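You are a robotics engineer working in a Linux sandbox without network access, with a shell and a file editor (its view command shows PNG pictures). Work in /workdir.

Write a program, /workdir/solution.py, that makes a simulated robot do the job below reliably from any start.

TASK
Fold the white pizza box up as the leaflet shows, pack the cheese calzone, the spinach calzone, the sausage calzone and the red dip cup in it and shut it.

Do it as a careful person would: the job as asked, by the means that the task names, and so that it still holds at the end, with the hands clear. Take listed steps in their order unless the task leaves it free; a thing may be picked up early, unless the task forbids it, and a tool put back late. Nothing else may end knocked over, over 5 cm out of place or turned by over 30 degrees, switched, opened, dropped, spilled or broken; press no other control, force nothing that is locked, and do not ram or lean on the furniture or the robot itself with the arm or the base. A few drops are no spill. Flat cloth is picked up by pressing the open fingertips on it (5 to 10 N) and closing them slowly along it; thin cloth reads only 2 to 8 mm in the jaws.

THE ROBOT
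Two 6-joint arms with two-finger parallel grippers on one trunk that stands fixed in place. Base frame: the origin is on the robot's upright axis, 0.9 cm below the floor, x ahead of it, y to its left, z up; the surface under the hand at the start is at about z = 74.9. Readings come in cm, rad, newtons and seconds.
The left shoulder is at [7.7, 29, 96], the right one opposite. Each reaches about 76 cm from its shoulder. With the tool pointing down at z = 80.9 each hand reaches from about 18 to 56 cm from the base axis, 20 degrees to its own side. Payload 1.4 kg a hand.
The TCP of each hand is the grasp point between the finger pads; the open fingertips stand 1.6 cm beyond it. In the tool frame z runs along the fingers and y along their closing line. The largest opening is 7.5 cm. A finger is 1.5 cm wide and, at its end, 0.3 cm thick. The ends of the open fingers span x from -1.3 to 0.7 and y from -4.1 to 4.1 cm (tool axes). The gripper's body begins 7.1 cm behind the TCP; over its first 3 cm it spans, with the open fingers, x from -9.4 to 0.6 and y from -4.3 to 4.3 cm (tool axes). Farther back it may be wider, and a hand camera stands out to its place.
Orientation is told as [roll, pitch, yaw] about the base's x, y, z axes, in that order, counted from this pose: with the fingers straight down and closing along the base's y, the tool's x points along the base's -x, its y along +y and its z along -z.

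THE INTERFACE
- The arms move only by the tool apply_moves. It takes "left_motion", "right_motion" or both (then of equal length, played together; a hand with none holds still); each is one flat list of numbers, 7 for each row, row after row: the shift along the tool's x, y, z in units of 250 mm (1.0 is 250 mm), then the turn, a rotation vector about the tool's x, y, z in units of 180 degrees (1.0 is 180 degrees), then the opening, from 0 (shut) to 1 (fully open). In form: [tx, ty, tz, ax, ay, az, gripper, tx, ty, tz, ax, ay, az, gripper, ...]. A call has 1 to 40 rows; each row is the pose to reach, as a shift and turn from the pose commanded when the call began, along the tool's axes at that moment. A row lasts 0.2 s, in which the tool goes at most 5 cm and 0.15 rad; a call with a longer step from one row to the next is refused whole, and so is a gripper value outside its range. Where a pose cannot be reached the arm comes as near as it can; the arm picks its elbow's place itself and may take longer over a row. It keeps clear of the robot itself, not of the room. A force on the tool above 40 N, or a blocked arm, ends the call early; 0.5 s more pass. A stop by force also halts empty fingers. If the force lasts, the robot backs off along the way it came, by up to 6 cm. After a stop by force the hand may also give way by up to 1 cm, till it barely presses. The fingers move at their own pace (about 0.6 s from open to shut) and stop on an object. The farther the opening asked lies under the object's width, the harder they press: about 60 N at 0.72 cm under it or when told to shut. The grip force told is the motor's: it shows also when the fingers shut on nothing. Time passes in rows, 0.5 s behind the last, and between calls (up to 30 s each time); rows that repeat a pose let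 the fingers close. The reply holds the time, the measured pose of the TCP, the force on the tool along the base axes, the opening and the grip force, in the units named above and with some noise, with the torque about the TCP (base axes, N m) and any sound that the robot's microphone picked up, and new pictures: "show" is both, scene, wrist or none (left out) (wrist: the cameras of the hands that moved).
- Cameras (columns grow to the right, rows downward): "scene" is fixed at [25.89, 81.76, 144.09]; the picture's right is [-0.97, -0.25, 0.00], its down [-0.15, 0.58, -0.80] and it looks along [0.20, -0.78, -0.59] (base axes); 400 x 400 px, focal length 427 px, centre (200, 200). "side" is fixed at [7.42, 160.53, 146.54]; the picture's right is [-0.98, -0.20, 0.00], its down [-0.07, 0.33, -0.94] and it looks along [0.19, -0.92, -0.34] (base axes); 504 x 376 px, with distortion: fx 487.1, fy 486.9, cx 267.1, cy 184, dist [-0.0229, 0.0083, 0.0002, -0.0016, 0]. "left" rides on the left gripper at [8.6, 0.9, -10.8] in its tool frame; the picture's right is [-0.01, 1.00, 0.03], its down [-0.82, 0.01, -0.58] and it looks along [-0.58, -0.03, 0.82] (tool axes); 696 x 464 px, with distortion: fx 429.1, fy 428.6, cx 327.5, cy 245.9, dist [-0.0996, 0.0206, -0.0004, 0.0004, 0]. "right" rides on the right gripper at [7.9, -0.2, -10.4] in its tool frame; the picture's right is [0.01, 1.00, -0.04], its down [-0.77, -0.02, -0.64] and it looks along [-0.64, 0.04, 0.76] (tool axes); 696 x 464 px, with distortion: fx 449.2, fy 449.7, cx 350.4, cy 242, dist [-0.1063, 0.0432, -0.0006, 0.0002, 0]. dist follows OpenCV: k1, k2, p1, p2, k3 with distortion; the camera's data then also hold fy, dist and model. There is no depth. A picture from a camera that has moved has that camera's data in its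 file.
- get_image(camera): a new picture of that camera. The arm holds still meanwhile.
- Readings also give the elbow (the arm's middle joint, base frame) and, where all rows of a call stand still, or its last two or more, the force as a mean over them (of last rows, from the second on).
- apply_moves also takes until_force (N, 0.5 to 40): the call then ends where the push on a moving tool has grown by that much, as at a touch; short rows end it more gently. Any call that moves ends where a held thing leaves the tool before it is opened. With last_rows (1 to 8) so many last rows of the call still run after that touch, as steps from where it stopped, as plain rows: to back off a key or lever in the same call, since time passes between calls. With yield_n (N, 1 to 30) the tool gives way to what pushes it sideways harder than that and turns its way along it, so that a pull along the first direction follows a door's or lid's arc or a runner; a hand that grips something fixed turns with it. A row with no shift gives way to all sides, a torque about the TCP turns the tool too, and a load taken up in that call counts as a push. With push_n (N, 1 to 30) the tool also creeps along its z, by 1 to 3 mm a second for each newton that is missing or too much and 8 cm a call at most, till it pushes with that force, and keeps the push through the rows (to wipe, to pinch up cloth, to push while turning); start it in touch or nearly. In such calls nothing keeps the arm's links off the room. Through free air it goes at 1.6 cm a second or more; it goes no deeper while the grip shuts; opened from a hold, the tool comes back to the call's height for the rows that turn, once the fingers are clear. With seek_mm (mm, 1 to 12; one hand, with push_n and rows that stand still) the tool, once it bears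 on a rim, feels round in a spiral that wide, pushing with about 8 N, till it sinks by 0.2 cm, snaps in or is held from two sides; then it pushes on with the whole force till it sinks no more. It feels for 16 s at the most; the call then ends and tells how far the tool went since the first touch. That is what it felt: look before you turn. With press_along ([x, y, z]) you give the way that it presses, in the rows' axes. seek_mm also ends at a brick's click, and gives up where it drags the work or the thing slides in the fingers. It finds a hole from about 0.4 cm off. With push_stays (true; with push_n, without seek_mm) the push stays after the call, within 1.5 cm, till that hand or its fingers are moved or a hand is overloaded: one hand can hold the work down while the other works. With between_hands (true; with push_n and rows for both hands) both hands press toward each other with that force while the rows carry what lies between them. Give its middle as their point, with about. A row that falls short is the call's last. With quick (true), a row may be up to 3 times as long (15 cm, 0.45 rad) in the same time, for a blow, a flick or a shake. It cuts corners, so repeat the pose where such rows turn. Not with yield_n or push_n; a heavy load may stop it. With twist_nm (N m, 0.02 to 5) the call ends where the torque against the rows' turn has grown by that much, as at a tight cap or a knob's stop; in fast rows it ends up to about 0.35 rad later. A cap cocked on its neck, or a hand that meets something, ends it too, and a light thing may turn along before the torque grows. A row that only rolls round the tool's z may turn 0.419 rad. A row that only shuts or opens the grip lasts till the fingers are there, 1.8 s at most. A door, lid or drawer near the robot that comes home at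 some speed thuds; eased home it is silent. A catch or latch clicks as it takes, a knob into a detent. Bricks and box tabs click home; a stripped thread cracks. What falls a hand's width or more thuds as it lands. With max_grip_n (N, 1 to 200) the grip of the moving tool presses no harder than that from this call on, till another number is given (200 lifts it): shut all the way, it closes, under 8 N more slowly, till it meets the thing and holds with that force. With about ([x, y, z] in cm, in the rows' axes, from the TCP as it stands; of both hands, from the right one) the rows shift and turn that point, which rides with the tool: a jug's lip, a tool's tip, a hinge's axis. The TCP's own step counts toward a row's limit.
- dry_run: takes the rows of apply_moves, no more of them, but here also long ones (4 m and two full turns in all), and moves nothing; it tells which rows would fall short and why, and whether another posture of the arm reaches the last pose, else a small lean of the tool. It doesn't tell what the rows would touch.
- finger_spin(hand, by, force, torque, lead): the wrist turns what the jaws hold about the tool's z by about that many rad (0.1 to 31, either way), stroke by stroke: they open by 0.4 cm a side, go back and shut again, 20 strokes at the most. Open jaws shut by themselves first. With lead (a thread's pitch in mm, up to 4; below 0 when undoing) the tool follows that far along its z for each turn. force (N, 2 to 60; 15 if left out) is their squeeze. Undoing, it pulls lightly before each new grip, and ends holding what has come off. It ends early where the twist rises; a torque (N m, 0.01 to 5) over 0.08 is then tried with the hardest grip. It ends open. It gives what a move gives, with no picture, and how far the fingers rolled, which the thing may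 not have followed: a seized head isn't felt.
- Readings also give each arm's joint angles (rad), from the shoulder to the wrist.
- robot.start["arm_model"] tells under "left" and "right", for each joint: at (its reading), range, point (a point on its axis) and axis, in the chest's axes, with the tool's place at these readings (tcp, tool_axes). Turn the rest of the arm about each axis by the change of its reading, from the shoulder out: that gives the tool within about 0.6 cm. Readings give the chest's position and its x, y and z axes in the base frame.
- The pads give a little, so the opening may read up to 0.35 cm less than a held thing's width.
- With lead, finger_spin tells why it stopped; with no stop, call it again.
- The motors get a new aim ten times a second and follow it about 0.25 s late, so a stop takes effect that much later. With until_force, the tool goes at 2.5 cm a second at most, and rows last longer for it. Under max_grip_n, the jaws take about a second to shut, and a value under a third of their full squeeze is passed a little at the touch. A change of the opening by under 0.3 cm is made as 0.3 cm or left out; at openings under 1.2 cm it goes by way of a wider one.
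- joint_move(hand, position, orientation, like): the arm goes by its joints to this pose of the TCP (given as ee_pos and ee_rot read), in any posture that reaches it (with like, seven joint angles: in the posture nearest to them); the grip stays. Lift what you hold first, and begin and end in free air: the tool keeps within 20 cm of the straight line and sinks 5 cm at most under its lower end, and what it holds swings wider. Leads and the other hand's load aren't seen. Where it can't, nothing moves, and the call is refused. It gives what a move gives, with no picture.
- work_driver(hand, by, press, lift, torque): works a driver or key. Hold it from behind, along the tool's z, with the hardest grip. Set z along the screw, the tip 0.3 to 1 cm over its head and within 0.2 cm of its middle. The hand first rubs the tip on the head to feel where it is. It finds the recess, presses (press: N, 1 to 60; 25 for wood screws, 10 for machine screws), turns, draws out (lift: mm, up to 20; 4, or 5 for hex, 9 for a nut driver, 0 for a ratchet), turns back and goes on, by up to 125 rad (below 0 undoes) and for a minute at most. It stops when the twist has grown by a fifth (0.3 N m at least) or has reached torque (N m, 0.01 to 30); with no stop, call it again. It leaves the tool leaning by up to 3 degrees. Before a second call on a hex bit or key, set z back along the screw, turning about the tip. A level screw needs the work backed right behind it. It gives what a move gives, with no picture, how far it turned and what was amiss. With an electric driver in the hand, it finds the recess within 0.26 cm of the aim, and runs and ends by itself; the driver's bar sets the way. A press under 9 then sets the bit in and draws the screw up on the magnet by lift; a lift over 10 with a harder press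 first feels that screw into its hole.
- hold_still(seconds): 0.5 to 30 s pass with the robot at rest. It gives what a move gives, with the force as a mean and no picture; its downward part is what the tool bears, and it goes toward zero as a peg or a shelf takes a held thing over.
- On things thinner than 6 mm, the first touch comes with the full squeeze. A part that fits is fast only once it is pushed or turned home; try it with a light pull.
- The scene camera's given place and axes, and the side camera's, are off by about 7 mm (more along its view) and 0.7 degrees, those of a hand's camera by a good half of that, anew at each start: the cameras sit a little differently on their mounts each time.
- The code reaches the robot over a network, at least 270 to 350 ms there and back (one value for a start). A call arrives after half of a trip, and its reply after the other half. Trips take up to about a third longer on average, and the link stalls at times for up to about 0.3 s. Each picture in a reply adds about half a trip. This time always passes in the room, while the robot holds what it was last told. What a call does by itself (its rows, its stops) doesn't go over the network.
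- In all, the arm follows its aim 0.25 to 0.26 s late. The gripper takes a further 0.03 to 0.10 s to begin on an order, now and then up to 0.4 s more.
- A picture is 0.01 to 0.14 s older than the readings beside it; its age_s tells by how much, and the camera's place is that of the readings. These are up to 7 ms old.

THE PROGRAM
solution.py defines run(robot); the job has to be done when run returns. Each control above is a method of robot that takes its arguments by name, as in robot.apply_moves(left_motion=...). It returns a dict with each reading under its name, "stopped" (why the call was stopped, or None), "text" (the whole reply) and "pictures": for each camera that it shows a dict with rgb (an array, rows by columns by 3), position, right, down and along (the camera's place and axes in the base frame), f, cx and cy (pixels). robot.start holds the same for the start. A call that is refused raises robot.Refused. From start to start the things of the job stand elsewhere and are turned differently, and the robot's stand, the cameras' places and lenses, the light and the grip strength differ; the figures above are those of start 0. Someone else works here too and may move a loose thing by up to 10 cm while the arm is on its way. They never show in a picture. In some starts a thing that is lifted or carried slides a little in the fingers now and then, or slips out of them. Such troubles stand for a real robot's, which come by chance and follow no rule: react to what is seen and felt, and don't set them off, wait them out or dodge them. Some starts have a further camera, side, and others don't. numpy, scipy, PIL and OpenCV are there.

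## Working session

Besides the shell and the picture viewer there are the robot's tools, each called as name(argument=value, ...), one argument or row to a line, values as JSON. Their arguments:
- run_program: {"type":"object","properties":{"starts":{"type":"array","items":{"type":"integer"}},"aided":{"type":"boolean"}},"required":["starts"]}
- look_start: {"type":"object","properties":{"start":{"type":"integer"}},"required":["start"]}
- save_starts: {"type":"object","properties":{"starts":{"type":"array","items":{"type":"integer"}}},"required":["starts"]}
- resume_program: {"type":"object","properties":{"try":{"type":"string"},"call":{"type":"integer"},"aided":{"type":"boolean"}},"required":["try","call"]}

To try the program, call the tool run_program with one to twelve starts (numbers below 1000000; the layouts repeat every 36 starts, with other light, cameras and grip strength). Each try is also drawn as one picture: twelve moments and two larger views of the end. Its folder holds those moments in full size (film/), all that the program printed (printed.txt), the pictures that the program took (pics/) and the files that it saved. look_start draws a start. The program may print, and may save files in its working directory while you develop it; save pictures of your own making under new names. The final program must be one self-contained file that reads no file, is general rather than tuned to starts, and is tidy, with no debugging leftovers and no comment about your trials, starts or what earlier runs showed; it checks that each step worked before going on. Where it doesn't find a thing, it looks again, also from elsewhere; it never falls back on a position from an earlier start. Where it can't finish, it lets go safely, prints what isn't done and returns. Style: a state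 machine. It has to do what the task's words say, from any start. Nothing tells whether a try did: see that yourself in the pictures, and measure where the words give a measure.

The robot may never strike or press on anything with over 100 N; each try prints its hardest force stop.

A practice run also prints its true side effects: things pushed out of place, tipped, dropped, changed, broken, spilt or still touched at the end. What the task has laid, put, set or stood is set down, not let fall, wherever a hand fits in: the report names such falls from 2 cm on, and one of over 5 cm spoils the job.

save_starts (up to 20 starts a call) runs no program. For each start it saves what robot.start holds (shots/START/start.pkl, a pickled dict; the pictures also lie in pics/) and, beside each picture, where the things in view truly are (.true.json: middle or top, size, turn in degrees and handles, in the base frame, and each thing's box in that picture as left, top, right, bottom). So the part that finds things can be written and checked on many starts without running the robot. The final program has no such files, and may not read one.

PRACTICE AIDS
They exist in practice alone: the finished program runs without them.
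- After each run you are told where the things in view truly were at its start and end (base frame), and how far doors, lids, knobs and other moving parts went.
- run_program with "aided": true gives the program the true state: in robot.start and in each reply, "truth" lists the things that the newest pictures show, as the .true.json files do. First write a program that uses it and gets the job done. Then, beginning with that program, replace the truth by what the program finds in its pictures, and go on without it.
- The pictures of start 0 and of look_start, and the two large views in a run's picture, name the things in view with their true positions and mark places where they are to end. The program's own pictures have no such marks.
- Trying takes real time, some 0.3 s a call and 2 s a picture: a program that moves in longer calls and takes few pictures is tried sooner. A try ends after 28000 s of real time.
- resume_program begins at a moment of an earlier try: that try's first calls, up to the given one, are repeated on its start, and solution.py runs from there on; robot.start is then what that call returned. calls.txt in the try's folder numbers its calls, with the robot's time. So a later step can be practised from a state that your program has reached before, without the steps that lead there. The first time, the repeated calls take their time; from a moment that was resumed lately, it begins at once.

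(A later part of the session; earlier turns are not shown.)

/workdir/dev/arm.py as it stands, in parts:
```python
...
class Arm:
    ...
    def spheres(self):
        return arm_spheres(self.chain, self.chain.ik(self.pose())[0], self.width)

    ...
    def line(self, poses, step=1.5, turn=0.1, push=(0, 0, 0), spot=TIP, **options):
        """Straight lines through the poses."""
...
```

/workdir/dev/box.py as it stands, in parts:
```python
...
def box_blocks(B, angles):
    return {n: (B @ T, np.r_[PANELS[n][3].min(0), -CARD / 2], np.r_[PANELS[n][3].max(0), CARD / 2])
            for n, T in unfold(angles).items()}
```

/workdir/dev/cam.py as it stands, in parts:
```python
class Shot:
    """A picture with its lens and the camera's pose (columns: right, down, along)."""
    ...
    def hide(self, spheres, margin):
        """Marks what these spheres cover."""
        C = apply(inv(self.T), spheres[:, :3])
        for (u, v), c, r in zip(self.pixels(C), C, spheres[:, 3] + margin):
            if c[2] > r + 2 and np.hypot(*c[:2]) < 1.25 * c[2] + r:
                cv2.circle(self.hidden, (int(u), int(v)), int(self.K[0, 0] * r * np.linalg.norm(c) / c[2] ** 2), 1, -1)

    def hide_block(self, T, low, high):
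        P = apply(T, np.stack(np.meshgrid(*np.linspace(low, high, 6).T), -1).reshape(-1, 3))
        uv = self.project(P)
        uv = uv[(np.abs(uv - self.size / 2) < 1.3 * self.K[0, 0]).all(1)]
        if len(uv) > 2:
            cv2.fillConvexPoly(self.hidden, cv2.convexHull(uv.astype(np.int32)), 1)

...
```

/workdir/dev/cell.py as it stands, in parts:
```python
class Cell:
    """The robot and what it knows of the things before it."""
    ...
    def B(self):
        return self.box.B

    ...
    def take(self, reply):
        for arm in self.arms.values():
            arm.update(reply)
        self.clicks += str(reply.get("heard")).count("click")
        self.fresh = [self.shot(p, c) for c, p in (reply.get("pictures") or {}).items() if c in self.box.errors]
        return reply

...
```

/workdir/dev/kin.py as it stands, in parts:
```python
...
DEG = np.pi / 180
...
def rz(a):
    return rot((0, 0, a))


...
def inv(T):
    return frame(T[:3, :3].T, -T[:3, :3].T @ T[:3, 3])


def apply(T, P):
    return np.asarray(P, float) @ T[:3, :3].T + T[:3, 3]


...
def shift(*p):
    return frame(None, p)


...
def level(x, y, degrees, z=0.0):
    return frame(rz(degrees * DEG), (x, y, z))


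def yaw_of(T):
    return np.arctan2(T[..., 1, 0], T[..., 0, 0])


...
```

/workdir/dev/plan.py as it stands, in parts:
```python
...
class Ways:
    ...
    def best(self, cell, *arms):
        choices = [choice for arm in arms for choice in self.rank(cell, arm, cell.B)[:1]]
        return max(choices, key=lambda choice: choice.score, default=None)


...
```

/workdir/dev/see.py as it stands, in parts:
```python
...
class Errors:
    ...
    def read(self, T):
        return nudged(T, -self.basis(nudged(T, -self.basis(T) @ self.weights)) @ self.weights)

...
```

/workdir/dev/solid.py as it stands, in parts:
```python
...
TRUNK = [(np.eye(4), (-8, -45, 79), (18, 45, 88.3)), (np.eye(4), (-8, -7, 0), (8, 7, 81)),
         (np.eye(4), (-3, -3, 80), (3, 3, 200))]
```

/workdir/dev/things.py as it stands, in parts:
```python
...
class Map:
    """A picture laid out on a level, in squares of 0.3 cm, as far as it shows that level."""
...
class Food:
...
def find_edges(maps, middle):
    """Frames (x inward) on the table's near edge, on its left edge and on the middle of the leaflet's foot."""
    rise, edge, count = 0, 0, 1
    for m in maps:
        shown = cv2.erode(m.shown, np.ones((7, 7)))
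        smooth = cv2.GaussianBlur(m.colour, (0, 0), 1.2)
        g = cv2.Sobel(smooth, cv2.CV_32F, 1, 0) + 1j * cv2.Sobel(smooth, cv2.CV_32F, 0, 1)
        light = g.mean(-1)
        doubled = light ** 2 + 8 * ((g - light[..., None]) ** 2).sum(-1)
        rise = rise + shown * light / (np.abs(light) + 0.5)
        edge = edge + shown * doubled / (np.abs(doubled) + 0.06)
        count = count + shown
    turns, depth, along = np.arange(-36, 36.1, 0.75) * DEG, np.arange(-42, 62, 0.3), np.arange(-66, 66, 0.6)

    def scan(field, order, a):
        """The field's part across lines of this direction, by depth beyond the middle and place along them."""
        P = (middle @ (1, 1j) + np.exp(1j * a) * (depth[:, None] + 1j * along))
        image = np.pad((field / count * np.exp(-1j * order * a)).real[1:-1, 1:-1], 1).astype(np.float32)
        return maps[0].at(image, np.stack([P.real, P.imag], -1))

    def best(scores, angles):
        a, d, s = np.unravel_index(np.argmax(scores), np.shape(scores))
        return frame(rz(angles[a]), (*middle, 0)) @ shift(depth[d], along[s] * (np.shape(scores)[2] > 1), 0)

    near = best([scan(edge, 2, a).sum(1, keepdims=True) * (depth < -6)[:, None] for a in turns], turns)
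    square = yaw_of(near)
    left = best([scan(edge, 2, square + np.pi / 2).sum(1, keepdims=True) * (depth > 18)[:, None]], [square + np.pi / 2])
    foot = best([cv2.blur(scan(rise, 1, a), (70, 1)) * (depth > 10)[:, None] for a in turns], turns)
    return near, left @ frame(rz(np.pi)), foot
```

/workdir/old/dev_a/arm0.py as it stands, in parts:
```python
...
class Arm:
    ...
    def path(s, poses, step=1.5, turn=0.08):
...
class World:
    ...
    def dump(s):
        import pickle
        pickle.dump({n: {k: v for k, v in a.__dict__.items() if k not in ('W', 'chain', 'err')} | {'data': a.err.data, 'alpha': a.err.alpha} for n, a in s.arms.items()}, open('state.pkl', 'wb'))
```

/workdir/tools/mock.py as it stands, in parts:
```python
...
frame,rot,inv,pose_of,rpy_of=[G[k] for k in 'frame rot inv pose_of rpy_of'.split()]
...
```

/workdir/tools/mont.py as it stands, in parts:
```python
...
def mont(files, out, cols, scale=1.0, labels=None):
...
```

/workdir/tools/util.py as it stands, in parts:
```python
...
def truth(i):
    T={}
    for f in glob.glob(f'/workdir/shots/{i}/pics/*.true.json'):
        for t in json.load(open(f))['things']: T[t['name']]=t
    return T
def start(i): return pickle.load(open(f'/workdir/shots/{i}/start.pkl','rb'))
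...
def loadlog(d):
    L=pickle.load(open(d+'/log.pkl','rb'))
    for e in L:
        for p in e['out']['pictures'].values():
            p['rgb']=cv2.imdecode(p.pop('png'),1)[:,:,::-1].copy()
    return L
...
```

```bash
cd /workdir && wc -l dev/*.py | tail -20 && cat > tmp/tab.py <<'E'
import sys; sys.path.insert(0,'/workdir/tools')
from util import *; from mont import mont
for m in 'head kin cam box solid see things arm cell'.split(): exec(open(f'/workdir/dev/{m}.py').read())
TAB={}; ims=[]
for i in range(36):
    class R: pass
    r=R(); r.start=start(i); W=Cell(r); b=truth(i)['white pizza box']; W.box.B=level(*b['centre'][:2],b['yaw'],b['centre'][2]); shots=list(W.fresh)
    if 'side' in r.start['pictures']: s=Shot(r.start['pictures']['side'],'side'); [s.hide(a.spheres(),1) for a in W.arms.values()]; s.hide_block(*TRUNK[0]); shots.append(s)
    d=glob.glob(f'/workdir/runs/064_start{i+36}')
    if d:
        for e in loadlog(d[0])[1:21]: W.take(e['out']); shots+=W.fresh
    blank=[(T,a-1.8,b+1.8) for T,a,b in box_blocks(W.B,W.ang).values()]
    maps=[Map(s,W.table,blank) for s in shots]; TAB[i]=near,left,foot=find_edges(maps,W.B[:2,3])
    acc=sum(m.colour*m.shown[...,None] for m in maps)/(sum(m.shown for m in maps)+1e-6)[...,None]; im=np.clip(np.exp(acc)-15,0,255).astype(np.uint8)[...,::-1].copy()
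    px=lambda p:tuple(int(v) for v in (p[:2]-Map.LOW)/Map.STEP)
    for T,a,b in((near,-99,99),(left,-99,99),(foot,-21,21)): cv2.line(im,px(apply(T,(0,a,0))),px(apply(T,(0,b,0))),(0,255,0),2)
    ims.append(im.transpose(1,0,2)[::-1,::-1].copy())
    print(i,bool(d),round(yaw_of(near)/DEG),round(yaw_of(foot)/DEG),*[apply(inv(T),p)[0].round() for T in (near,left) for p in (W.B[:3,3],foot[:3,3])],end=' | ')
pickle.dump(TAB,open('/workdir/tools/tables.pkl','wb'))
mont(ims,'/workdir/tmp/a.png',6,.6,[str(i) for i in range(36)])
E
python3 tmp/tab.py
```

```text
    232 dev/arm.py
      2 dev/blob.py
     96 dev/box.py
     61 dev/cam.py
    157 dev/cell.py
    124 dev/dev.py
    367 dev/folds.py
     16 dev/head.py
    249 dev/job.py
    176 dev/kin.py
    129 dev/lid.py
    144 dev/pack.py
    254 dev/plan.py
    311 dev/see.py
     80 dev/solid.py
    137 dev/things.py
   2535 total
0 False -2 -10 32.0 54.0 42.0 55.0 | 1 True -6 -4 20.0 45.0 40.0 51.0 | 2 True 1 0 15.0 33.0 57.0 -7.0 | 3 False -10 29 19.0 69.0 48.0 92.0 | 4 True 9 9 17.0 46.0 49.0 49.0 | 5 False 2 2 12.0 43.0 43.0 58.0 | 6 True -14 -8 18.0 45.0 56.0 59.0 | 7 True 13 23 20.0 47.0 54.0 69.0 | 8 False -8 -9 13.0 47.0 38.0 56.0 | 9 False -1 -24 28.0 46.0 49.0 128.0 | 10 True -16 -14 24.0 73.0 42.0 47.0 | 11 False 7 5 14.0 46.0 39.0 47.0 | 12 False -11 -16 14.0 42.0 54.0 52.0 | 13 False 14 2 21.0 47.0 43.0 19.0 | 14 True 4 0 17.0 71.0 52.0 77.0 | 15 False 10 13 21.0 48.0 55.0 45.0 | 16 False 14 1 18.0 43.0 43.0 43.0 | 17 False 7 9 24.0 45.0 49.0 46.0 | 18 False 3 -6 17.0 45.0 40.0 55.0 | 19 False 6 3 15.0 46.0 46.0 49.0 | 20 False 14 -8 19.0 42.0 26.0 98.0 | 21 True -5 -2 20.0 47.0 46.0 -21.0 | 22 False 4 -6 19.0 43.0 39.0 56.0 | 23 False -2 -4 16.0 40.0 47.0 48.0 | 24 False 1 -36 23.0 58.0 29.0 17.0 | 25 False 5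 11 15.0 46.0 47.0 46.0 | 26 False 7 -36 21.0 77.0 46.0 9.0 | 27 True 1 27 17.0 58.0 52.0 106.0 | 28 False 12 13 18.0 43.0 46.0 45.0 | 29 True 1 2 15.0 52.0 52.0 56.0 | 30 False 11 -2 19.0 50.0 43.0 62.0 | 31 False 7 1 24.0 55.0 50.0 118.0 | 32 False -10 -19 17.0 46.0 50.0 67.0 | 33 False -34 -23 21.0 45.0 50.0 60.0 | 34 True -6 -9 16.0 40.0 48.0 54.0 | 35 True -3 4 14.0 43.0 54.0 70.0 | 
```

View /workdir/tmp/a.png

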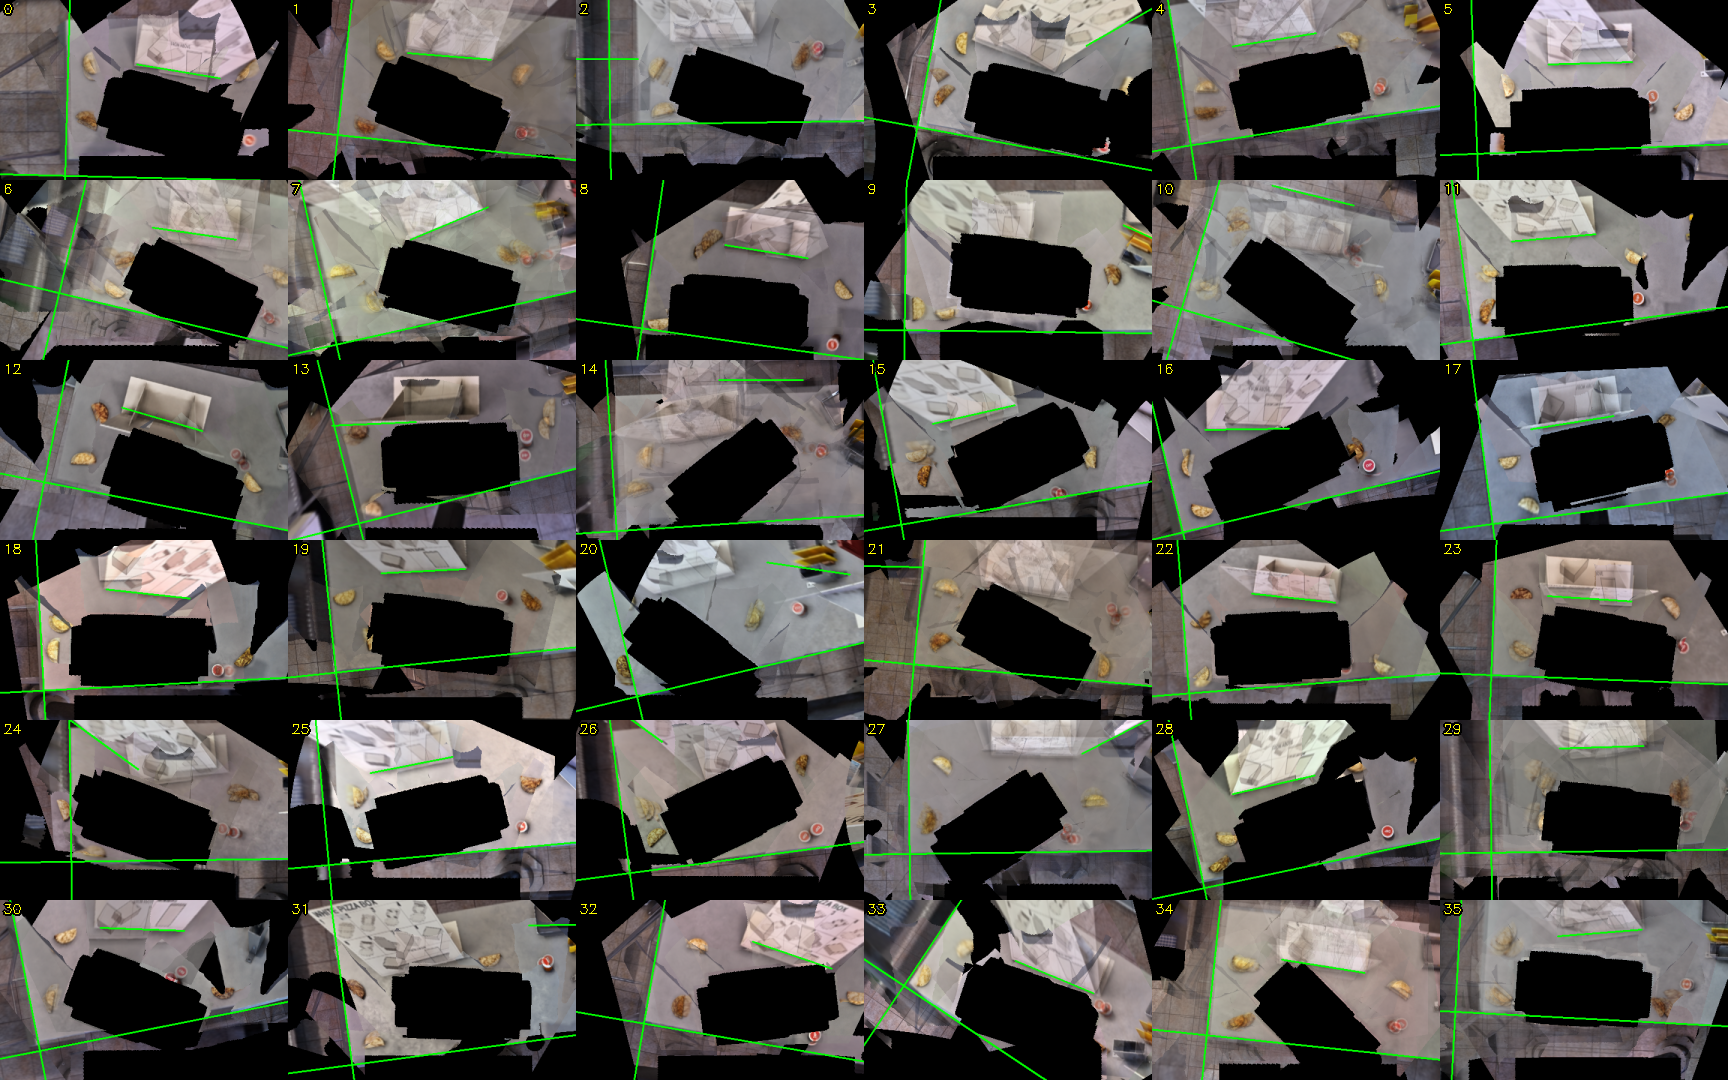

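```bash
cd /workdir && cat > tools/ed.py <<'E'
def sub(f,a,b):
    f='/workdir/dev/'+f+'.py'; s=open(f).read(); assert s.count(a)==1,(f,a,s.count(a)); open(f,'w').write(s.replace(a,b))
def cut(f,a,b,new):
    f='/workdir/dev/'+f+'.py'; s=open(f).read(); assert s.count(a)==1,(f,a,s.count(a)); i=s.index(a); j=s.index(b,i) if b else len(s); open(f,'w').write(s[:i]+new+s[j:])
E
python3 - <<'E'
exec(open('/workdir/tools/ed.py').read())
cut('things','    foot = best(','    return near,','''    turns, behind = square + turns[np.abs(turns) < 0.28], np.outer((depth > 12) & (depth < 42), np.abs(along) < 27)
    foot = best([cv2.blur(scan(rise, 1, a), (70, 1)) * behind for a in turns], turns)
''')
s=open('/workdir/tmp/tab.py').read()
s=s.replace("    acc=sum(","""    fix={0:(-8,18,46),9:(-1,19,55),20:(-10,19,42),24:(-8,20,44),33:(-16,18,46),31:(7,22,50),17:(7,20,49),30:(0,19,43),13:(8,21,47)}.get(i)
    if fix:
        F=level(*W.B[:2,3],fix[0]); near=F@shift(-fix[1],0,0); left=F@shift(0,fix[2],0)@frame(rz(-np.pi/2))
    if not 41<apply(inv(near),foot[:3,3])[0]<49: foot=near@shift(45,-7,0)
    TAB[i]=near,left,foot
    acc=sum(""").replace("    print(i,","    0 and print(i,")
open('/workdir/tmp/tab.py','w').write(s)
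E
python3 tmp/tab.py; ./mk; time python3 tools/mock.py 18 | cut -c1-170
```

```text
[19] SURVEY [39.9 17.2 74.6] 179 ([39.9, 17.2, 74.6], 179.0) inland 17.1 ca[41. 53.] ca[53. 49.] ca[ 35. -43.] cu[ 29. -30.] [0. 0. 0.] [0. 0. 0.]
[29] 19 Pinch s- l(-10,-1,0,46)  v0.95 ^0 s-=0(19) | 39.9 17.2 179
[47] 29 Sweep s- l(-10,-1,0,-3,15) r(6,0,42,45,270) v0.80 sw148/7 ^0 s-=0(82) | 39.9 17.2 179
[57] 47 Pinch s+ r(-40,1,0,46)  v0.77 ^0 s+=0(19) | 39.9 17.2 179
[73] 57 Sweep s+ l(20,1,0,-3,-5) r(0,0,42,90,225) v0.77 sw151/7 ^0 s+=0(82) | 39.9 17.2 179
[83] 73 Pinch inner l(0,1,2.5,46)  v0.96 ^0 inner=0(19) rim=-0(0) | 39.9 17.2 179
[98] 83 Ear fe+ l(0,0,270) r(-6,26,0,0,180) v0.95 sw142/6 ^0 fe+=-0(76) s+=0(82) | 39.9 17.2 179
[113] 98 Ear fe- l(0,0,270) r(6,26,0,0,135) v0.95 sw142/6 ^0 fe-=-0(76) s-=0(82) | 39.9 17.2 179
[129] 113 Ear be+ l(0,0,90) r(-6,26,15,90,225) v0.90 sw169/7 ^0 be+=0(93) s+=0(82) | 39.9 17.2 179
[145] 129 Ear be- l(30,0,180) r(6,26,42,90,180) v0.71 sw170/7 ^0 be-=0(93) s-=0(82) | 39.9 17.2 179
[190] 145 Roll front l(0,1,5) r(0,18,42,90,270) v0.52 sw90/4 sw183/7 sw259/5 ^0 front=-0(90) rim=-0(86) inner=0(94) s+=0(89) s-=0(89) fe+=-0(90) fe-=-0(90) | 39.9 17.2 17
[200] 190 Pinch w- r(20,-1,0,46)  v0.90 ^0 w-=0(19) | 39.9 17.2 179
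[219] 200 Sweep w- r(20,-1,0,-3,-5) l(6,26,15,315,90) v0.75 sw171/8 ^0 w-=0(97) | 39.9 17.2 179
[226] 219 Move s+ l(0,-1,0,1)  v1.00 ^0 s+=0(89) | 43.0 15.0 177
[236] 226 Pinch w+ r(-30,1,0,46)  v0.72 ^0 w+=0(19) | 43.0 15.0 177
[254] 236 Sweep w+ l(20,-1,0,-20,-20) r(0,26,42,90,225) v0.80 sw174/8 ^0 w+=0(97) | 43.0 15.0 177
[264] 254 Pinch flap r(10,-1,-4,46)  v0.89 ^0 flap=0(19) | 43.0 15.0 177
[282] 264 Sweep flap r(0,-1,0,-20,-20) l(0,18,0,0,45) v0.98 sw157/7 ^0 flap=0(85) | 43.0 15.0 177
[295] 282 Carry cup [ 29. -30.] r(140,0,-15,0,0,33) v0.86 to [5.1 5.5]90 w4.7 d[ 0.1 -0.1 -0.1] seen [5.1 5.5] 1.0
[308] 295 Carry calzone [41. 53.] l(0,0,0,0,0,2) v0.85 to [ 5.1 -3.1]90 w4.7 d[-0.1  0.  -0.1] seen [ 5.1 -3.1] 1.0
[320] 308 Carry calzone [53. 49.] l(0,0,-20,0,0,1) v0.71 to [-3.1 -5. ]180 w4.7 d[-0.1  0.  -0.1] seen [-3.1 -5. ] 1.0
[333] 320 Carry calzone [ 35. -43.] r(180,-12,-40,0,0,1) v0.65 to [-5.1  3.3]90 w4.7 d[ 0.1 -0.  -0. ] seen [-5.1  3.3] 1.0
[346] 333 LiftLid back r(1,29,1,-20,0) l(0,1) v0.90 ^0 back=-0(19) lid=0(0) flap=0(85) w+=0(97) w-=0(97) be+=0(93) be-=0(93) | 43.0 15.0 177
[366] 346 ShutLid back r(30,-1,0,13) l(-10,1) v0.88 ^0 back=-0(88) lid=0(90) flap=0(85) w+=0(97) w-=0(97) be+=0(93) be-=0(93) | 43.0 15.0 177
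[371] CHECK [43.  15.  74.6] 177 ([39.9, 17.2, 74.6], 179.0) inland 20.1 cu[38. 10.] ca[38. 18.] ca[46. 20.] ca[48. 11.]
[371] END CHECK faults 0 cpu 12
real	0m9.626s
user	0m12.449s
sys	0m0.204s
```

```bash
cd /workdir && cat > mockall <<'E'
#!/bin/bash
export OMP_NUM_THREADS=1 OPENBLAS_NUM_THREADS=1
cd /workdir; python3 tools/mock.py $(seq 0 2 35) > tmp/m0.txt 2>&1 & python3 tools/mock.py $(seq 1 2 35) > tmp/m1.txt 2>&1; wait
E
chmod +x mockall; (./mockall > /dev/null 2>&1 &) ; cat > ln <<'E'
#!/bin/bash
# ./ln RUN [grep] : notes
for d in /workdir/runs/$1*; do echo "== ${d##*/}"; grep -E "${2:-.}" $d/notes.txt | cut -c1-${3:-190}; done
E
chmod +x ln
```

```text
(no output)
```

run_program(
  starts=[18,11,25],
  aided=true,
)

```text
start 18: the program ran to its end; ended at 1071 s after 389 calls; force stops 1, the hardest at 40 N; side effects: none; picture: runs/068_start18/film.png
truly, at the start (base frame, cm): white pizza box middle [39.9, 17.2, 74.6], turned 179.0 degrees; cheese calzone middle [41.4, 52.7, 75.5], turned -9.0 degrees; white pizza box inside top [39.9, 17.0, 74.7], turned 179.0 degrees; spinach calzone middle [53.3, 48.8, 75.5], turned 56.0 degrees; sausage calzone middle [35.0, -42.9, 75.5], turned 136.0 degrees; red dip cup middle [29.2, -29.8, 75.7], turned 164.0 degrees; white pizza box right front ear middle [27.4, 30.8, 74.6], turned to -0.0 degrees (shut 90.0, open 0.0); white pizza box right side middle [27.1, 17.5, 74.6], turned to 0.0 degrees (shut 90.0, open 0.0); white pizza box front wall middle [40.2, 30.5, 74.6], turned to -0.0 degrees (shut 90.0, open 0.0); white pizza box wall top middle [40.3, 33.5, 74.6], turned to -0.0 degrees (shut 90.0, open 0.0); white pizza box inner wall middle [40.4, 36.4, 74.6], turned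 to 0.0 degrees (shut 90.0, open 0.0); white pizza box lid flap middle [39.0, -21.3, 74.6], turned to 0.0 degrees (shut 90.0, open 0.0); white pizza box right back ear middle [26.8, 4.3, 74.6], turned to 0.0 degrees (shut 90.0, open 0.0); white pizza box left front ear middle [53.0, 30.1, 74.6], turned to -0.0 degrees (shut 90.0, open 0.0); white pizza box back wall middle [39.6, 3.9, 74.6], turned to -0.0 degrees (shut 90.0, open 0.0); white pizza box left side middle [52.7, 16.9, 74.6], turned to 0.0 degrees (shut 90.0, open 0.0)
truly, at the end (base frame, cm): white pizza box middle [44.5, 15.2, 74.6], turned 176.0 degrees; cheese calzone middle [41.4, 52.7, 75.5], turned -9.0 degrees; white pizza box inside top [44.5, 15.0, 74.7], turned 176.0 degrees; spinach calzone middle [53.3, 48.8, 75.5], turned 56.0 degrees; sausage calzone middle [35.0, -42.9, 75.5], turned 136.0 degrees; red dip cup middle [29.2, -29.8, 75.7], turned 164.0 degrees; white pizza box right front ear middle [34.5, 29.2, 77.1], turned to -0.7 degrees (shut 90.0, open 0.0); white pizza box inner wall middle [45.8, 34.4, 74.6], turned to 0.0 degrees (shut 90.0, open 0.0); white pizza box wall top middle [45.6, 31.5, 74.6], turned to -0.0 degrees (shut 90.0, open 0.0); white pizza box front wall middle [45.4, 28.5, 74.6], turned to 0.0 degrees (shut 90.0, open 0.0); white pizza box lid flap middle [41.8, -23.2, 74.6], turned to 0.0 degrees (shut 90.0, open 0.0); white pizza box right side middle [33.6, 15.9, 77.1], turned to 73.5 degrees (shut 90.0, open 0.0); white pizza box left front ear middle [56.7, 27.6, 77.0], turned to -1.0 degrees (shut 90.0, open 0.0); white pizza box right lid wing middle [30.9, -10.4, 74.6], turned to 0.2 degrees (shut 90.0, open 0.0); filling hopper middle [60.2, -63.2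, 77.7], turned 92.0 degrees; white pizza box lid middle [42.7, -10.9, 74.6], turned to 0.0 degrees (shut 90.0, open 0.0)
truly, parts that move: white pizza box right front ear turns from 90 (shut) to 0 (open) degrees: -0 at the start, -6.5 to 0.1 on the way, -0.7 at the end; white pizza box right side turns from 90 (shut) to 0 (open) degrees: 0 at the start, -0.2 to 138 on the way, 73.5 at the end; white pizza box front wall turns from 90 (shut) to 0 (open) degrees: -0 at the start, -0 to 0.2 on the way, 0 at the end; white pizza box wall top turns from 90 (shut) to 0 (open) degrees: -0 at the start, -0 to -0 on the way, -0 at the end; white pizza box inner wall turns from 90 (shut) to 0 (open) degrees: 0 at the start, 0 to 0 on the way, 0 at the end; white pizza box lid flap turns from 90 (shut) to 0 (open) degrees: 0 at the start, 0 to 0 on the way, 0 at the end; white pizza box right back ear turns from 90 (shut) to 0 (open) degrees: 0 at the start, -6.5 to 0.4 on the way, -0.7 at the end; white pizza box left front ear turns from 90 (shut) to 0 (open) degrees: -0 at the start, -5.3 to 0.1 on the way, -1 at the end
Not done: fold the sides up, fold the ears in, roll the front wall over the ears, fold the lid's wings and flap, pack the food, shut the lid, check the shut box. Last trouble: left arm: stopped in row 8 (left hand): the force on the tool passed its limit at 40 N (the readings are from after the stop); the commanded pose is now the measured one.
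[389] END SIDES faults 1 cpu 22

start 11: the program ran to its end; ended at 537 s after 188 calls; force stops 1, the hardest at 40 N; side effects: calzone box on the floor; calzone box is still touched; picture: runs/068_start11/film.png
truly, at the start (base frame, cm): white pizza box middle [35.1, 24.9, 74.3], turned -179.0 degrees; cheese calzone middle [57.2, -20.5, 75.1], turned 58.0 degrees; white pizza box inside top [35.1, 24.8, 74.4], turned -179.0 degrees; spinach calzone middle [48.1, 52.4, 75.1], turned 96.0 degrees; sausage calzone middle [30.3, 55.9, 75.1], turned -27.0 degrees; red dip cup middle [35.5, -21.8, 75.4], turned -22.0 degrees; white pizza box right front ear middle [22.1, 38.0, 74.3], turned to -0.0 degrees (shut 90.0, open 0.0); white pizza box right side middle [22.3, 24.7, 74.3], turned to 0.0 degrees (shut 90.0, open 0.0); white pizza box front wall middle [34.9, 38.2, 74.3], turned to -0.0 degrees (shut 90.0, open 0.0); white pizza box wall top middle [34.9, 41.2, 74.3], turned to -0.0 degrees (shut 90.0, open 0.0); white pizza box lid flap middle [35.8, -13.5, 74.3], turned to 0.0 degrees (shut 90.0, open 0.0); white pizza box inner wall middle [34.8, 44.2, 74.3], turned to 0.0 degrees (shut 90.0, open 0.0); white pizza box right back ear middle [22.6, 11.5, 74.3], turned to 0.0 degrees (shut 90.0, open 0.0); white pizza box back wall middle [35.4, 11.6, 74.3], turned to -0.0 degrees (shut 90.0, open 0.0); white pizza box left front ear middle [47.7, 38.4, 74.3], turned to -0.0 degrees (shut 90.0, open 0.0); white pizza box left side middle [48.0, 25.1, 74.3], turned to 0.0 degrees (shut 90.0, open 0.0)
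truly, at the end (base frame, cm): white pizza box middle [13.5, 19.7, 8.6], turned 37.0 degrees; cheese calzone middle [57.2, -20.5, 75.1], turned 58.0 degrees; white pizza box inside top [13.6, 19.5, 8.5], turned 37.0 degrees; spinach calzone middle [48.1, 52.4, 75.1], turned 96.0 degrees; sausage calzone middle [30.3, 55.9, 75.1], turned -27.0 degrees; red dip cup middle [35.5, -21.8, 75.4], turned -22.0 degrees; filling hopper middle [64.5, -55.1, 77.4], turned 96.0 degrees
truly, parts that move: white pizza box right front ear turns from 90 (shut) to 0 (open) degrees: -0 at the start, -0 to 0.1 on the way, 0 at the end; white pizza box right side turns from 90 (shut) to 0 (open) degrees: 0 at the start, 0 to 0 on the way, -0 at the end; white pizza box front wall turns from 90 (shut) to 0 (open) degrees: -0 at the start, -0 to 0.2 on the way, 0 at the end; white pizza box wall top turns from 90 (shut) to 0 (open) degrees: -0 at the start, -0 to -0 on the way, -0 at the end; white pizza box lid flap turns from 90 (shut) to 0 (open) degrees: 0 at the start, 0 to 0 on the way, 0 at the end; white pizza box inner wall turns from 90 (shut) to 0 (open) degrees: 0 at the start, 0 to 0 on the way, 0 at the end; white pizza box right back ear turns from 90 (shut) to 0 (open) degrees: 0 at the start, 0 to 0 on the way, -0 at the end; white pizza box back wall turns from 90 (shut) to 0 (open) degrees: -0 at the start, -0 to -0 on the way, -0 at the end
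[188] END SIDES faults 6 cpu 21

start 25: the program ran to its end; ended at 372 s after 139 calls; force stops 1, the hardest at 40 N; side effects: none; picture: runs/068_start25/film.png
truly, at the start (base frame, cm): white pizza box middle [42.9, 12.0, 74.2], turned -166.0 degrees; cheese calzone middle [37.8, 40.8, 75.0], turned 59.0 degrees; white pizza box inside top [43.0, 11.8, 74.3], turned -166.0 degrees; spinach calzone middle [58.5, 44.3, 75.0], turned -174.0 degrees; sausage calzone middle [64.7, -42.7, 75.0], turned 81.0 degrees; red dip cup middle [42.9, -39.3, 75.3], turned -122.0 degrees; white pizza box right back ear middle [33.8, -4.0, 74.2], turned to 0.0 degrees (shut 90.0, open 0.0); white pizza box right lid wing middle [38.0, -16.6, 74.2], turned to 0.0 degrees (shut 90.0, open 0.0); white pizza box back wall middle [46.2, -0.9, 74.2], turned to -0.0 degrees (shut 90.0, open 0.0); white pizza box right side middle [30.5, 8.8, 74.2], turned to 0.0 degrees (shut 90.0, open 0.0); white pizza box lid middle [49.4, -13.4, 74.2], turned to 0.0 degrees (shut 90.0, open 0.0); white pizza box right front ear middle [27.3, 21.6, 74.2], turned to -0.0 degrees (shut 90.0, open 0.0); white pizza box front wall middle [39.7, 24.9, 74.2], turned to -0.0 degrees (shut 90.0, open 0.0); white pizza box wall top middle [38.9, 27.8, 74.2], turned to -0.0 degrees (shut 90.0, open 0.0); white pizza box inner wall middle [38.2, 30.6, 74.2], turned to 0.0 degrees (shut 90.0, open 0.0); white pizza box lid flap middle [52.5, -25.3, 74.2], turned to 0.0 degrees (shut 90.0, open 0.0)
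truly, at the end (base frame, cm): white pizza box middle [41.5, 13.5, 74.2], turned -159.0 degrees; cheese calzone middle [37.6, 41.2, 75.0], turned 53.0 degrees; white pizza box inside top [41.6, 13.3, 74.3], turned -159.0 degrees; spinach calzone middle [58.5, 44.3, 75.0], turned -174.0 degrees; sausage calzone middle [64.7, -42.7, 75.0], turned 81.0 degrees; red dip cup middle [42.9, -39.3, 75.3], turned -122.0 degrees; white pizza box back wall middle [46.2, 1.0, 74.2], turned to 0.0 degrees (shut 90.0, open 0.0); white pizza box left back ear middle [58.2, 5.6, 74.2], turned to 0.0 degrees (shut 90.0, open 0.0); white pizza box left side middle [53.5, 18.0, 74.2], turned to 0.0 degrees (shut 90.0, open 0.0); white pizza box right side middle [29.5, 9.0, 74.6], turned to 10.0 degrees (shut 90.0, open 0.0); white pizza box right back ear middle [34.2, -3.4, 74.6], turned to 0.0 degrees (shut 90.0, open 0.0); white pizza box lid middle [50.7, -11.0, 74.2], turned to -0.0 degrees (shut 90.0, open 0.0); white pizza box left lid wing middle [61.9, -7.2, 74.2], turned to 0.0 degrees (shut 90.0, open 0.0); white pizza box front wall middle [36.8, 26.0, 74.2], turned to 0.0 degrees (shut 90.0, open 0.0); white pizza box left front ear middle [48.8, 30.4, 74.2], turned to 0.0 degrees (shut 90.0, open 0.0); white pizza box right front ear middle [24.9, 21.4, 74.6], turned to -0.0 degrees (shut 90.0, open 0.0)
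truly, parts that move: white pizza box right back ear turns from 90 (shut) to 0 (open) degrees: 0 at the start, 0 to 0 on the way, 0 at the end; white pizza box right lid wing turns from 90 (shut) to 0 (open) degrees: 0 at the start, 0 to 0.2 on the way, 0.2 at the end; white pizza box back wall turns from 90 (shut) to 0 (open) degrees: -0 at the start, -0 to 0.1 on the way, 0 at the end; white pizza box right side turns from 90 (shut) to 0 (open) degrees: 0 at the start, 0 to 11.6 on the way, 10 at the end; white pizza box lid turns from 90 (shut) to 0 (open) degrees: 0 at the start, 0 to 0 on the way, -0 at the end; white pizza box right front ear turns from 90 (shut) to 0 (open) degrees: -0 at the start, -0 to -0 on the way, -0 at the end; white pizza box front wall turns from 90 (shut) to 0 (open) degrees: -0 at the start, -0 to 0.1 on the way, 0 at the end; white pizza box wall top turns from 90 (shut) to 0 (open) degrees: -0 at the start, -0 to -0 on the way, -0 at the end
[139] END SIDES faults 6 cpu 12
```

```bash
cd /workdir; ./ln 068 . 150; sort -n tmp/m0.txt tmp/m1.txt | cut -c1-200
```

```text
== 068_start11
[19] SURVEY [34.5 25.2 74.5] 181 ([35.1, 24.9, 74.3], -179.0) inland 13.5 ca[48. 54.] ca[ 56. -21.] ca[30. 58.] cu[ 35. -21.] [-0.1  0.2  0.2] [ 0.  -
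[31] 19 Pinch s- l(0,1,0,46)  v1.00 ^1 s-=0(-0) | 32.1 25.6 185 e1.1,-0.7,-1
[39] 31 Pinch s- l(0,-1,3,46)  v0.89 ^1 s-=0(1) | 32.2 25.7 185 e0.3,-0.9,0
[39] FAULT SIDES left arm: stopped in row 10 (left hand): the force on the tool passed its limit at 40 N (the readings are from
[49] RECOVER [31.7 25.2 74.4] 185 ([32.4, 24.8, 74.3], -175.0) inland 10.7 ca[47. 53.] ca[ 56. -21.] ca[30. 58.] cu[ 35. -21.]
[59] 49 Pinch s- l(-10,1,-3,46)  v0.83 ^0 s-=0(1) | 29.9 25.6 186 e1.2,-0.7,-0
[69] 59 Pinch s- l(10,1,0,46)  v0.73 ^0 s-=0(-2) | 27.8 26.0 187 e1.5,-0.8,0
[79] 69 Pinch s- l(-10,-1,0,36)  v0.61 ^0 s-=0(-2) | 26.0 25.4 189 e1.8,-0.6,0
[90] 79 Pinch s- l(0,1,-6,46)  v0.58 ^0 s-=0(0) | 24.8 25.5 190 e1.4,-0.7,-0
[100] 90 Pinch s- l(10,1,3,36)  v0.51 ^0 s-=0(1) | 23.3 25.4 192 e1.7,-0.9,-0
[111] 100 Pinch s- l(10,1,-3,46)  v0.42 ^1 s-=1(2) | 21.6 25.0 194 e1.6,-0.8,0
[121] 111 Pinch s- l(0,1,-6,36)  v0.32 ^1 s-=1(0) | 20.2 24.4 195 e1.5,-0.5,-1
[134] 121 Pinch s- r(40,-1,-6,36)  v0.41 ^1 s-=0(-2) | 19.8 22.8 194 e1.5,0.2,0
[147]   heard thud, thud
[147]   disagrees right -26
[147] 134 Pinch s- r(40,-1,-3,36)  v0.24 ^0 s-=0(29) | 19.8 22.9 194 e-9.0,-2.7,161
[148]   disagrees right -38
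[149] 147 Sweep s- l(-20,1,0,-20,-20) r(-6,8,42,90,225) v0.03 ^0 s-=0(29) | 19.8 22.9 194 e-6.5,-3.5,-157
[149] FAULT SIDES the box has moved
[160] RECOVER [ 5.3 23.5 74.4] 187 ([13.4, 19.5, 8.7], 37.0) inland -15.7 ca[47. 53.] ca[ 56. -21.] ca[30. 58.] cu[ 35. -21.] s-=0(35)
[160] FAULT SIDES the side+ is out of reach
[167] FAULT RECOVER the box is not in sight
[174] FAULT RECOVER the box is not in sight
[181] FAULT RECOVER the box is not in sight
[188] FAULT RECOVER the box is not in sight
[188] END SIDES faults 6 cpu 21
== 068_start18
[19] SURVEY [38.7 17.  74.6] 179 ([39.9, 17.2, 74.6], 179.0) inland 17.7 ca[40. 54.] ca[52. 50.] ca[ 34. -44.] cu[ 28. -30.] [ 0.8 -0.  -0.6] [-0.1 -0
[33] 19 Pinch s- l(0,1,0,46)  v1.00 ^0 s-=0(-1) | 37.8 17.5 180 e0.9,-0.2,-0
[44] 33 Pinch s- l(-10,-1,3,46)  v0.89 ^1 s-=1(-2) | 37.5 18.0 179 e1.2,-0.3,-0
[54] 44 Pinch s- l(0,1,-3,46)  v0.80 ^1 s-=0(-2) | 36.5 18.1 180 e1.2,-0.3,-0
[63] 54 Pinch s- l(0,-1,6,46)  v0.72 ^0 s-=0(-0) | 36.1 17.9 181 e1.4,-0.1,-0
[74] 63 Pinch s- l(10,1,0,46)  v0.71 ^0 s-=0(-1) | 34.2 18.4 183 e1.4,-0.4,0
[85] 74 Pinch s- l(-10,1,-6,46)  v0.59 ^0 s-=0(-2) | 33.0 18.7 183 e1.4,-0.3,0
[98] 85 Pinch s- r(40,-1,-6,46)  v0.57 ^0 s-=0(-1) | 32.2 17.7 182 e1.2,-0.4,-1
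[109] 98 Pinch s- l(10,1,3,36)  v0.53 ^1 s-=1(-3) | 30.9 17.5 183 e1.5,-0.2,-0
[123] 109 Pinch s- r(40,-1,-3,46)  v0.56 ^1 s-=1(0) | 30.5 16.9 183 e1.6,-0.2,1
[135] 123 Pinch s- l(-20,1,-3,46)  v0.48 ^1 s-=0(0) | 30.1 17.5 184 e1.4,-0.4,-1
[145] 135 Pinch s- l(-10,-1,6,36)  v0.45 ^0 s-=0(-0) | 28.6 17.1 186 e1.6,-0.2,-0
[153] 145 Pinch s- l(0,1,0,36)  v0.36 ^6 s-=6(0) | 28.7 17.1 186 e0.7,-0.2,1
[153] FAULT SIDES left arm: stopped in row 8 (left hand): the force on the tool passed its limit at 40 N (the readings are from 
[163] RECOVER [27.6 16.9 74.5] 187 ([28.9, 16.8, 74.6], -173.0) inland 6.6 ca[52. 50.] ca[40. 54.] ca[ 34. -44.] cu[ 28. -30.]
[175] 163 Pinch s- r(30,-1,-6,46)  v0.55 ^1 s-=1(0) | 26.6 15.9 186 e1.4,0.0,-0
[187] 175 Pinch s- r(30,-1,-3,46)  v0.45 ^1 s-=0(-0) | 25.4 15.9 185 e1.5,-0.4,-0
[198] 187 Pinch s- r(40,-1,0,36)  v0.39 ^0 s-=0(-0) | 24.5 14.8 185 e1.7,0.1,-0
[208] 198 Pinch s- r(20,-1,-6,36)  v0.34 ^0 s-=0(0) | 23.7 14.6 184 e1.4,-0.1,-0
[221] 208 Pinch s- l(-20,1,-6,36)  v0.25 ^0 s-=0(0) | 22.7 15.1 186 e1.4,-0.4,0
[234] 221 Pinch s- r(30,-1,0,36)  v0.24 ^0 s-=0(-0) | 22.0 14.3 185 e1.5,-0.2,0
[247] 234 Pinch s- r(20,-1,-3,36)  v0.18 ^0 s-=0(0) | 21.3 13.7 185 e1.5,-0.2,-0
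[259] 247 Pinch s- l(-10,1,-3,36)  v0.17 ^1 s-=1(1) | 21.2 13.7 186 e1.5,-0.2,-0
[271] 259 Pinch s- r(10,-1,-6,36)  v0.13 ^5 s-=5(5) | 21.3 13.6 186 e1.4,-0.1,0
[282] 271 Pinch s- l(20,1,3,36)  v0.09 ^42 s-=16(15) | 21.1 13.6 186 e1.5,-0.1,-0
[304] 282 Sweep s- l(-30,1,0,-20,-20) r(-6,8,42,90,225) v0.48 sw115/11 ^85 s-=47(50) | 21.3 14.7 187 e1.0,-0.9,1
[329] 304 Sweep s- r(40,-1,0,-20,-20) l(-6,-8,42,270,90) v0.42 sw143/10 ^116 s-=65(67) | 21.5 13.4 187 e1.1,-0.1,-1
[336] 329 Move s- l(0,1,0,1)  v1.00 ^90 s-=65(64) | 40.2 15.0 177 e1.3,-0.1,0
[348] 336 Pinch s+ r(-40,1,0,46)  v0.77 ^4 s+=4(4) | 41.4 15.2 176 e1.4,-0.3,1
[361] 348 Pinch s+ l(40,-1,3,46)  v0.71 ^9 s+=9(10) | 42.7 15.1 176 e1.3,-0.3,-0
[382] 361 Sweep s+ l(20,1,-3,-10,0) r(0,-4,42,90,180) v0.83 sw143/10 ^138 s+=74(73) | 43.1 15.2 175 e1.4,0.0,1
[389] END SIDES faults 1 cpu 22
== 068_start25
[18] SURVEY [43.  11.7 74.1] 195 ([42.9, 12.0, 74.2], -166.0) inland 14.4 ca[59. 45.] ca[ 65. -44.] ca[38. 41.] cu[ 43. -40.] [-0.5 -0.1  0.2] [-0.1 -
[30] 18 Pinch s- l(-20,1,3,46)  v0.85 ^0 s-=0(1) | 41.1 12.1 198 e-0.2,0.0,-1
[39] 30 Pinch s+ l(20,-1,0,46)  v0.90 ^0 s+=0(-0) | 41.7 12.2 197 e-0.0,0.1,-0
[52] 39 Pinch s- l(-10,1,6,46)  v0.80 ^1 s-=1(1) | 39.6 11.9 200 e-0.1,0.0,-0
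[63] 52 Pinch s+ l(10,-1,3,46)  v0.84 ^4 s+=4(4) | 41.1 12.5 200 e0.1,0.2,0
[74] 63 Pinch s- l(-30,1,0,46)  v0.72 ^1 s-=0(0) | 39.5 12.6 202 e-0.1,0.1,-1
[85] 74 Pinch s+ l(0,-1,0,36)  v0.67 ^6 s+=6(6) | 40.4 13.0 201 e0.0,0.2,-0
[93] 85 Pinch s+ l(10,-1,-3,46)  v0.69 ^12 s+=12(6) | 40.4 13.0 201 e0.8,0.4,-1
[93] FAULT SIDES left arm: stopped in row 6 (left hand): the force on the tool passed its limit at 40 N (the readings are from 
[103] RECOVER [41.7 13.3 74.2] 200 ([41.5, 13.5, 74.2], -159.0) inland 13.2 ca[59. 45.] ca[ 65. -44.] ca[38. 41.] cu[ 43. -40.]
[114] 103 Sweep s+ r(0,1,6,-20,-20) l(-6,8,15,225,225) v0.79 ^11 s+=10(11) | 41.6 13.5 200 e-0.1,0.0,1
[114] FAULT SIDES right arm: , approached as far as the arm can: row 2 (row 2: the arm would meet the other arm; short by 0.6 cm
[121] FAULT RECOVER right arm: , approached as far as the arm can: row 2 (row 2: the arm would meet the other arm; short by 1.6 cm
[126] FAULT RECOVER right arm: , approached as far as the arm can: row 1 (row 1: the arm would meet the other arm; short by 5.0 cm
[129] FAULT RECOVER right arm: , approached as far as the arm can: row 2 (row 2: the arm would meet the other arm; short by 0.3 cm
[134] FAULT RECOVER right arm: , approached as far as the arm can: row 1 (row 1: the arm would meet the other arm; short by 4.7 cm
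[139] FAULT RECOVER right arm: , approached as far as the arm can: row 1 (row 1: the arm would meet the other arm; short by 4.7 cm
[139] END SIDES faults 6 cpu 12
0 [112] END SIDES faults 6 cpu 8 moves 0 carries 0 FAULT SIDES a calzone is out of reach
1 [411] END CHECK faults 0 cpu 12 moves 3 carries 6
2 [416] END CHECK faults 0 cpu 10 moves 3 carries 7
3 [395] END PACK faults 6 cpu 11 moves 4 carries 3 FAULT PACK a calzone is out of reach
4 [378] END PACK faults 6 cpu 9 moves 2 carries 3 FAULT PACK a calzone is out of reach
5 [412] END CHECK faults 0 cpu 12 moves 3 carries 6
6 [99] END SIDES faults 6 cpu 5 moves 0 carries 0 FAULT SIDES a calzone is out of reach
7 [398] END CHECK faults 0 cpu 13 moves 3 carries 5
8 [398] END CHECK faults 0 cpu 12 moves 3 carries 5
9 [404] END CHECK faults 0 cpu 12 moves 4 carries 5
10 [389] END PACK faults 6 cpu 12 moves 3 carries 3 FAULT PACK a calzone is out of reach
11 [425] END CHECK faults 0 cpu 13 moves 3 carries 7
12 [363] END CHECK faults 1 cpu 19 moves 3 carries 5 FAULT FRONT left arm: no free way
13 [396] END PACK faults 6 cpu 11 moves 2 carries 4 FAULT PACK a calzone is out of reach
14 [113] END SIDES faults 6 cpu 4 moves 2 carries 0 FAULT SIDES the box cannot be moved
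15 [398] END CHECK faults 0 cpu 13 moves 5 carries 4
16 [414] END CHECK faults 0 cpu 13 moves 4 carries 6
17 [411] END CHECK faults 0 cpu 13 moves 3 carries 6
18 [371] END CHECK faults 0 cpu 9 moves 1 carries 4
19 [417] END PACK faults 6 cpu 12 moves 4 carries 5 FAULT PACK a calzone is out of reach
20 [393] END CHECK faults 0 cpu 11 moves 2 carries 5
21 [411] END PACK faults 6 cpu 12 moves 3 carries 5 FAULT PACK a calzone is out of reach
22 [386] END CHECK faults 0 cpu 10 moves 1 carries 5
23 [414] END PACK faults 6 cpu 11 moves 3 carries 5 FAULT PACK a calzone is out of reach
24 [389] END CHECK faults 0 cpu 12 moves 2 carries 5
25 [387] END PACK faults 6 cpu 11 moves 3 carries 3 FAULT PACK a calzone is out of reach
26 [381] END CHECK faults 0 cpu 11 moves 3 carries 4
27 [402] END PACK faults 6 cpu 12 moves 3 carries 4 FAULT PACK a calzone is out of reach
28 [401] END PACK faults 6 cpu 12 moves 3 carries 4 FAULT PACK a calzone is out of reach
29 [389] END CHECK faults 0 cpu 10 moves 2 carries 5
30 [375] END PACK faults 6 cpu 10 moves 1 carries 3 FAULT PACK a calzone is out of reach
31 [162] END EARS faults 6 cpu 7 moves 1 carries 0 FAULT EARS a calzone is out of reach
32 [105] END SIDES faults 6 cpu 4 moves 0 carries 0 FAULT SIDES a calzone is out of reach
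33 [388] END PACK faults 6 cpu 10 moves 1 carries 4 FAULT PACK a calzone is out of reach
34 [416] END CHECK faults 0 cpu 14 moves 4 carries 6
35 [225] END FRONT faults 6 cpu 11 moves 2 carries 1 FAULT FRONT the front is out of reach
```

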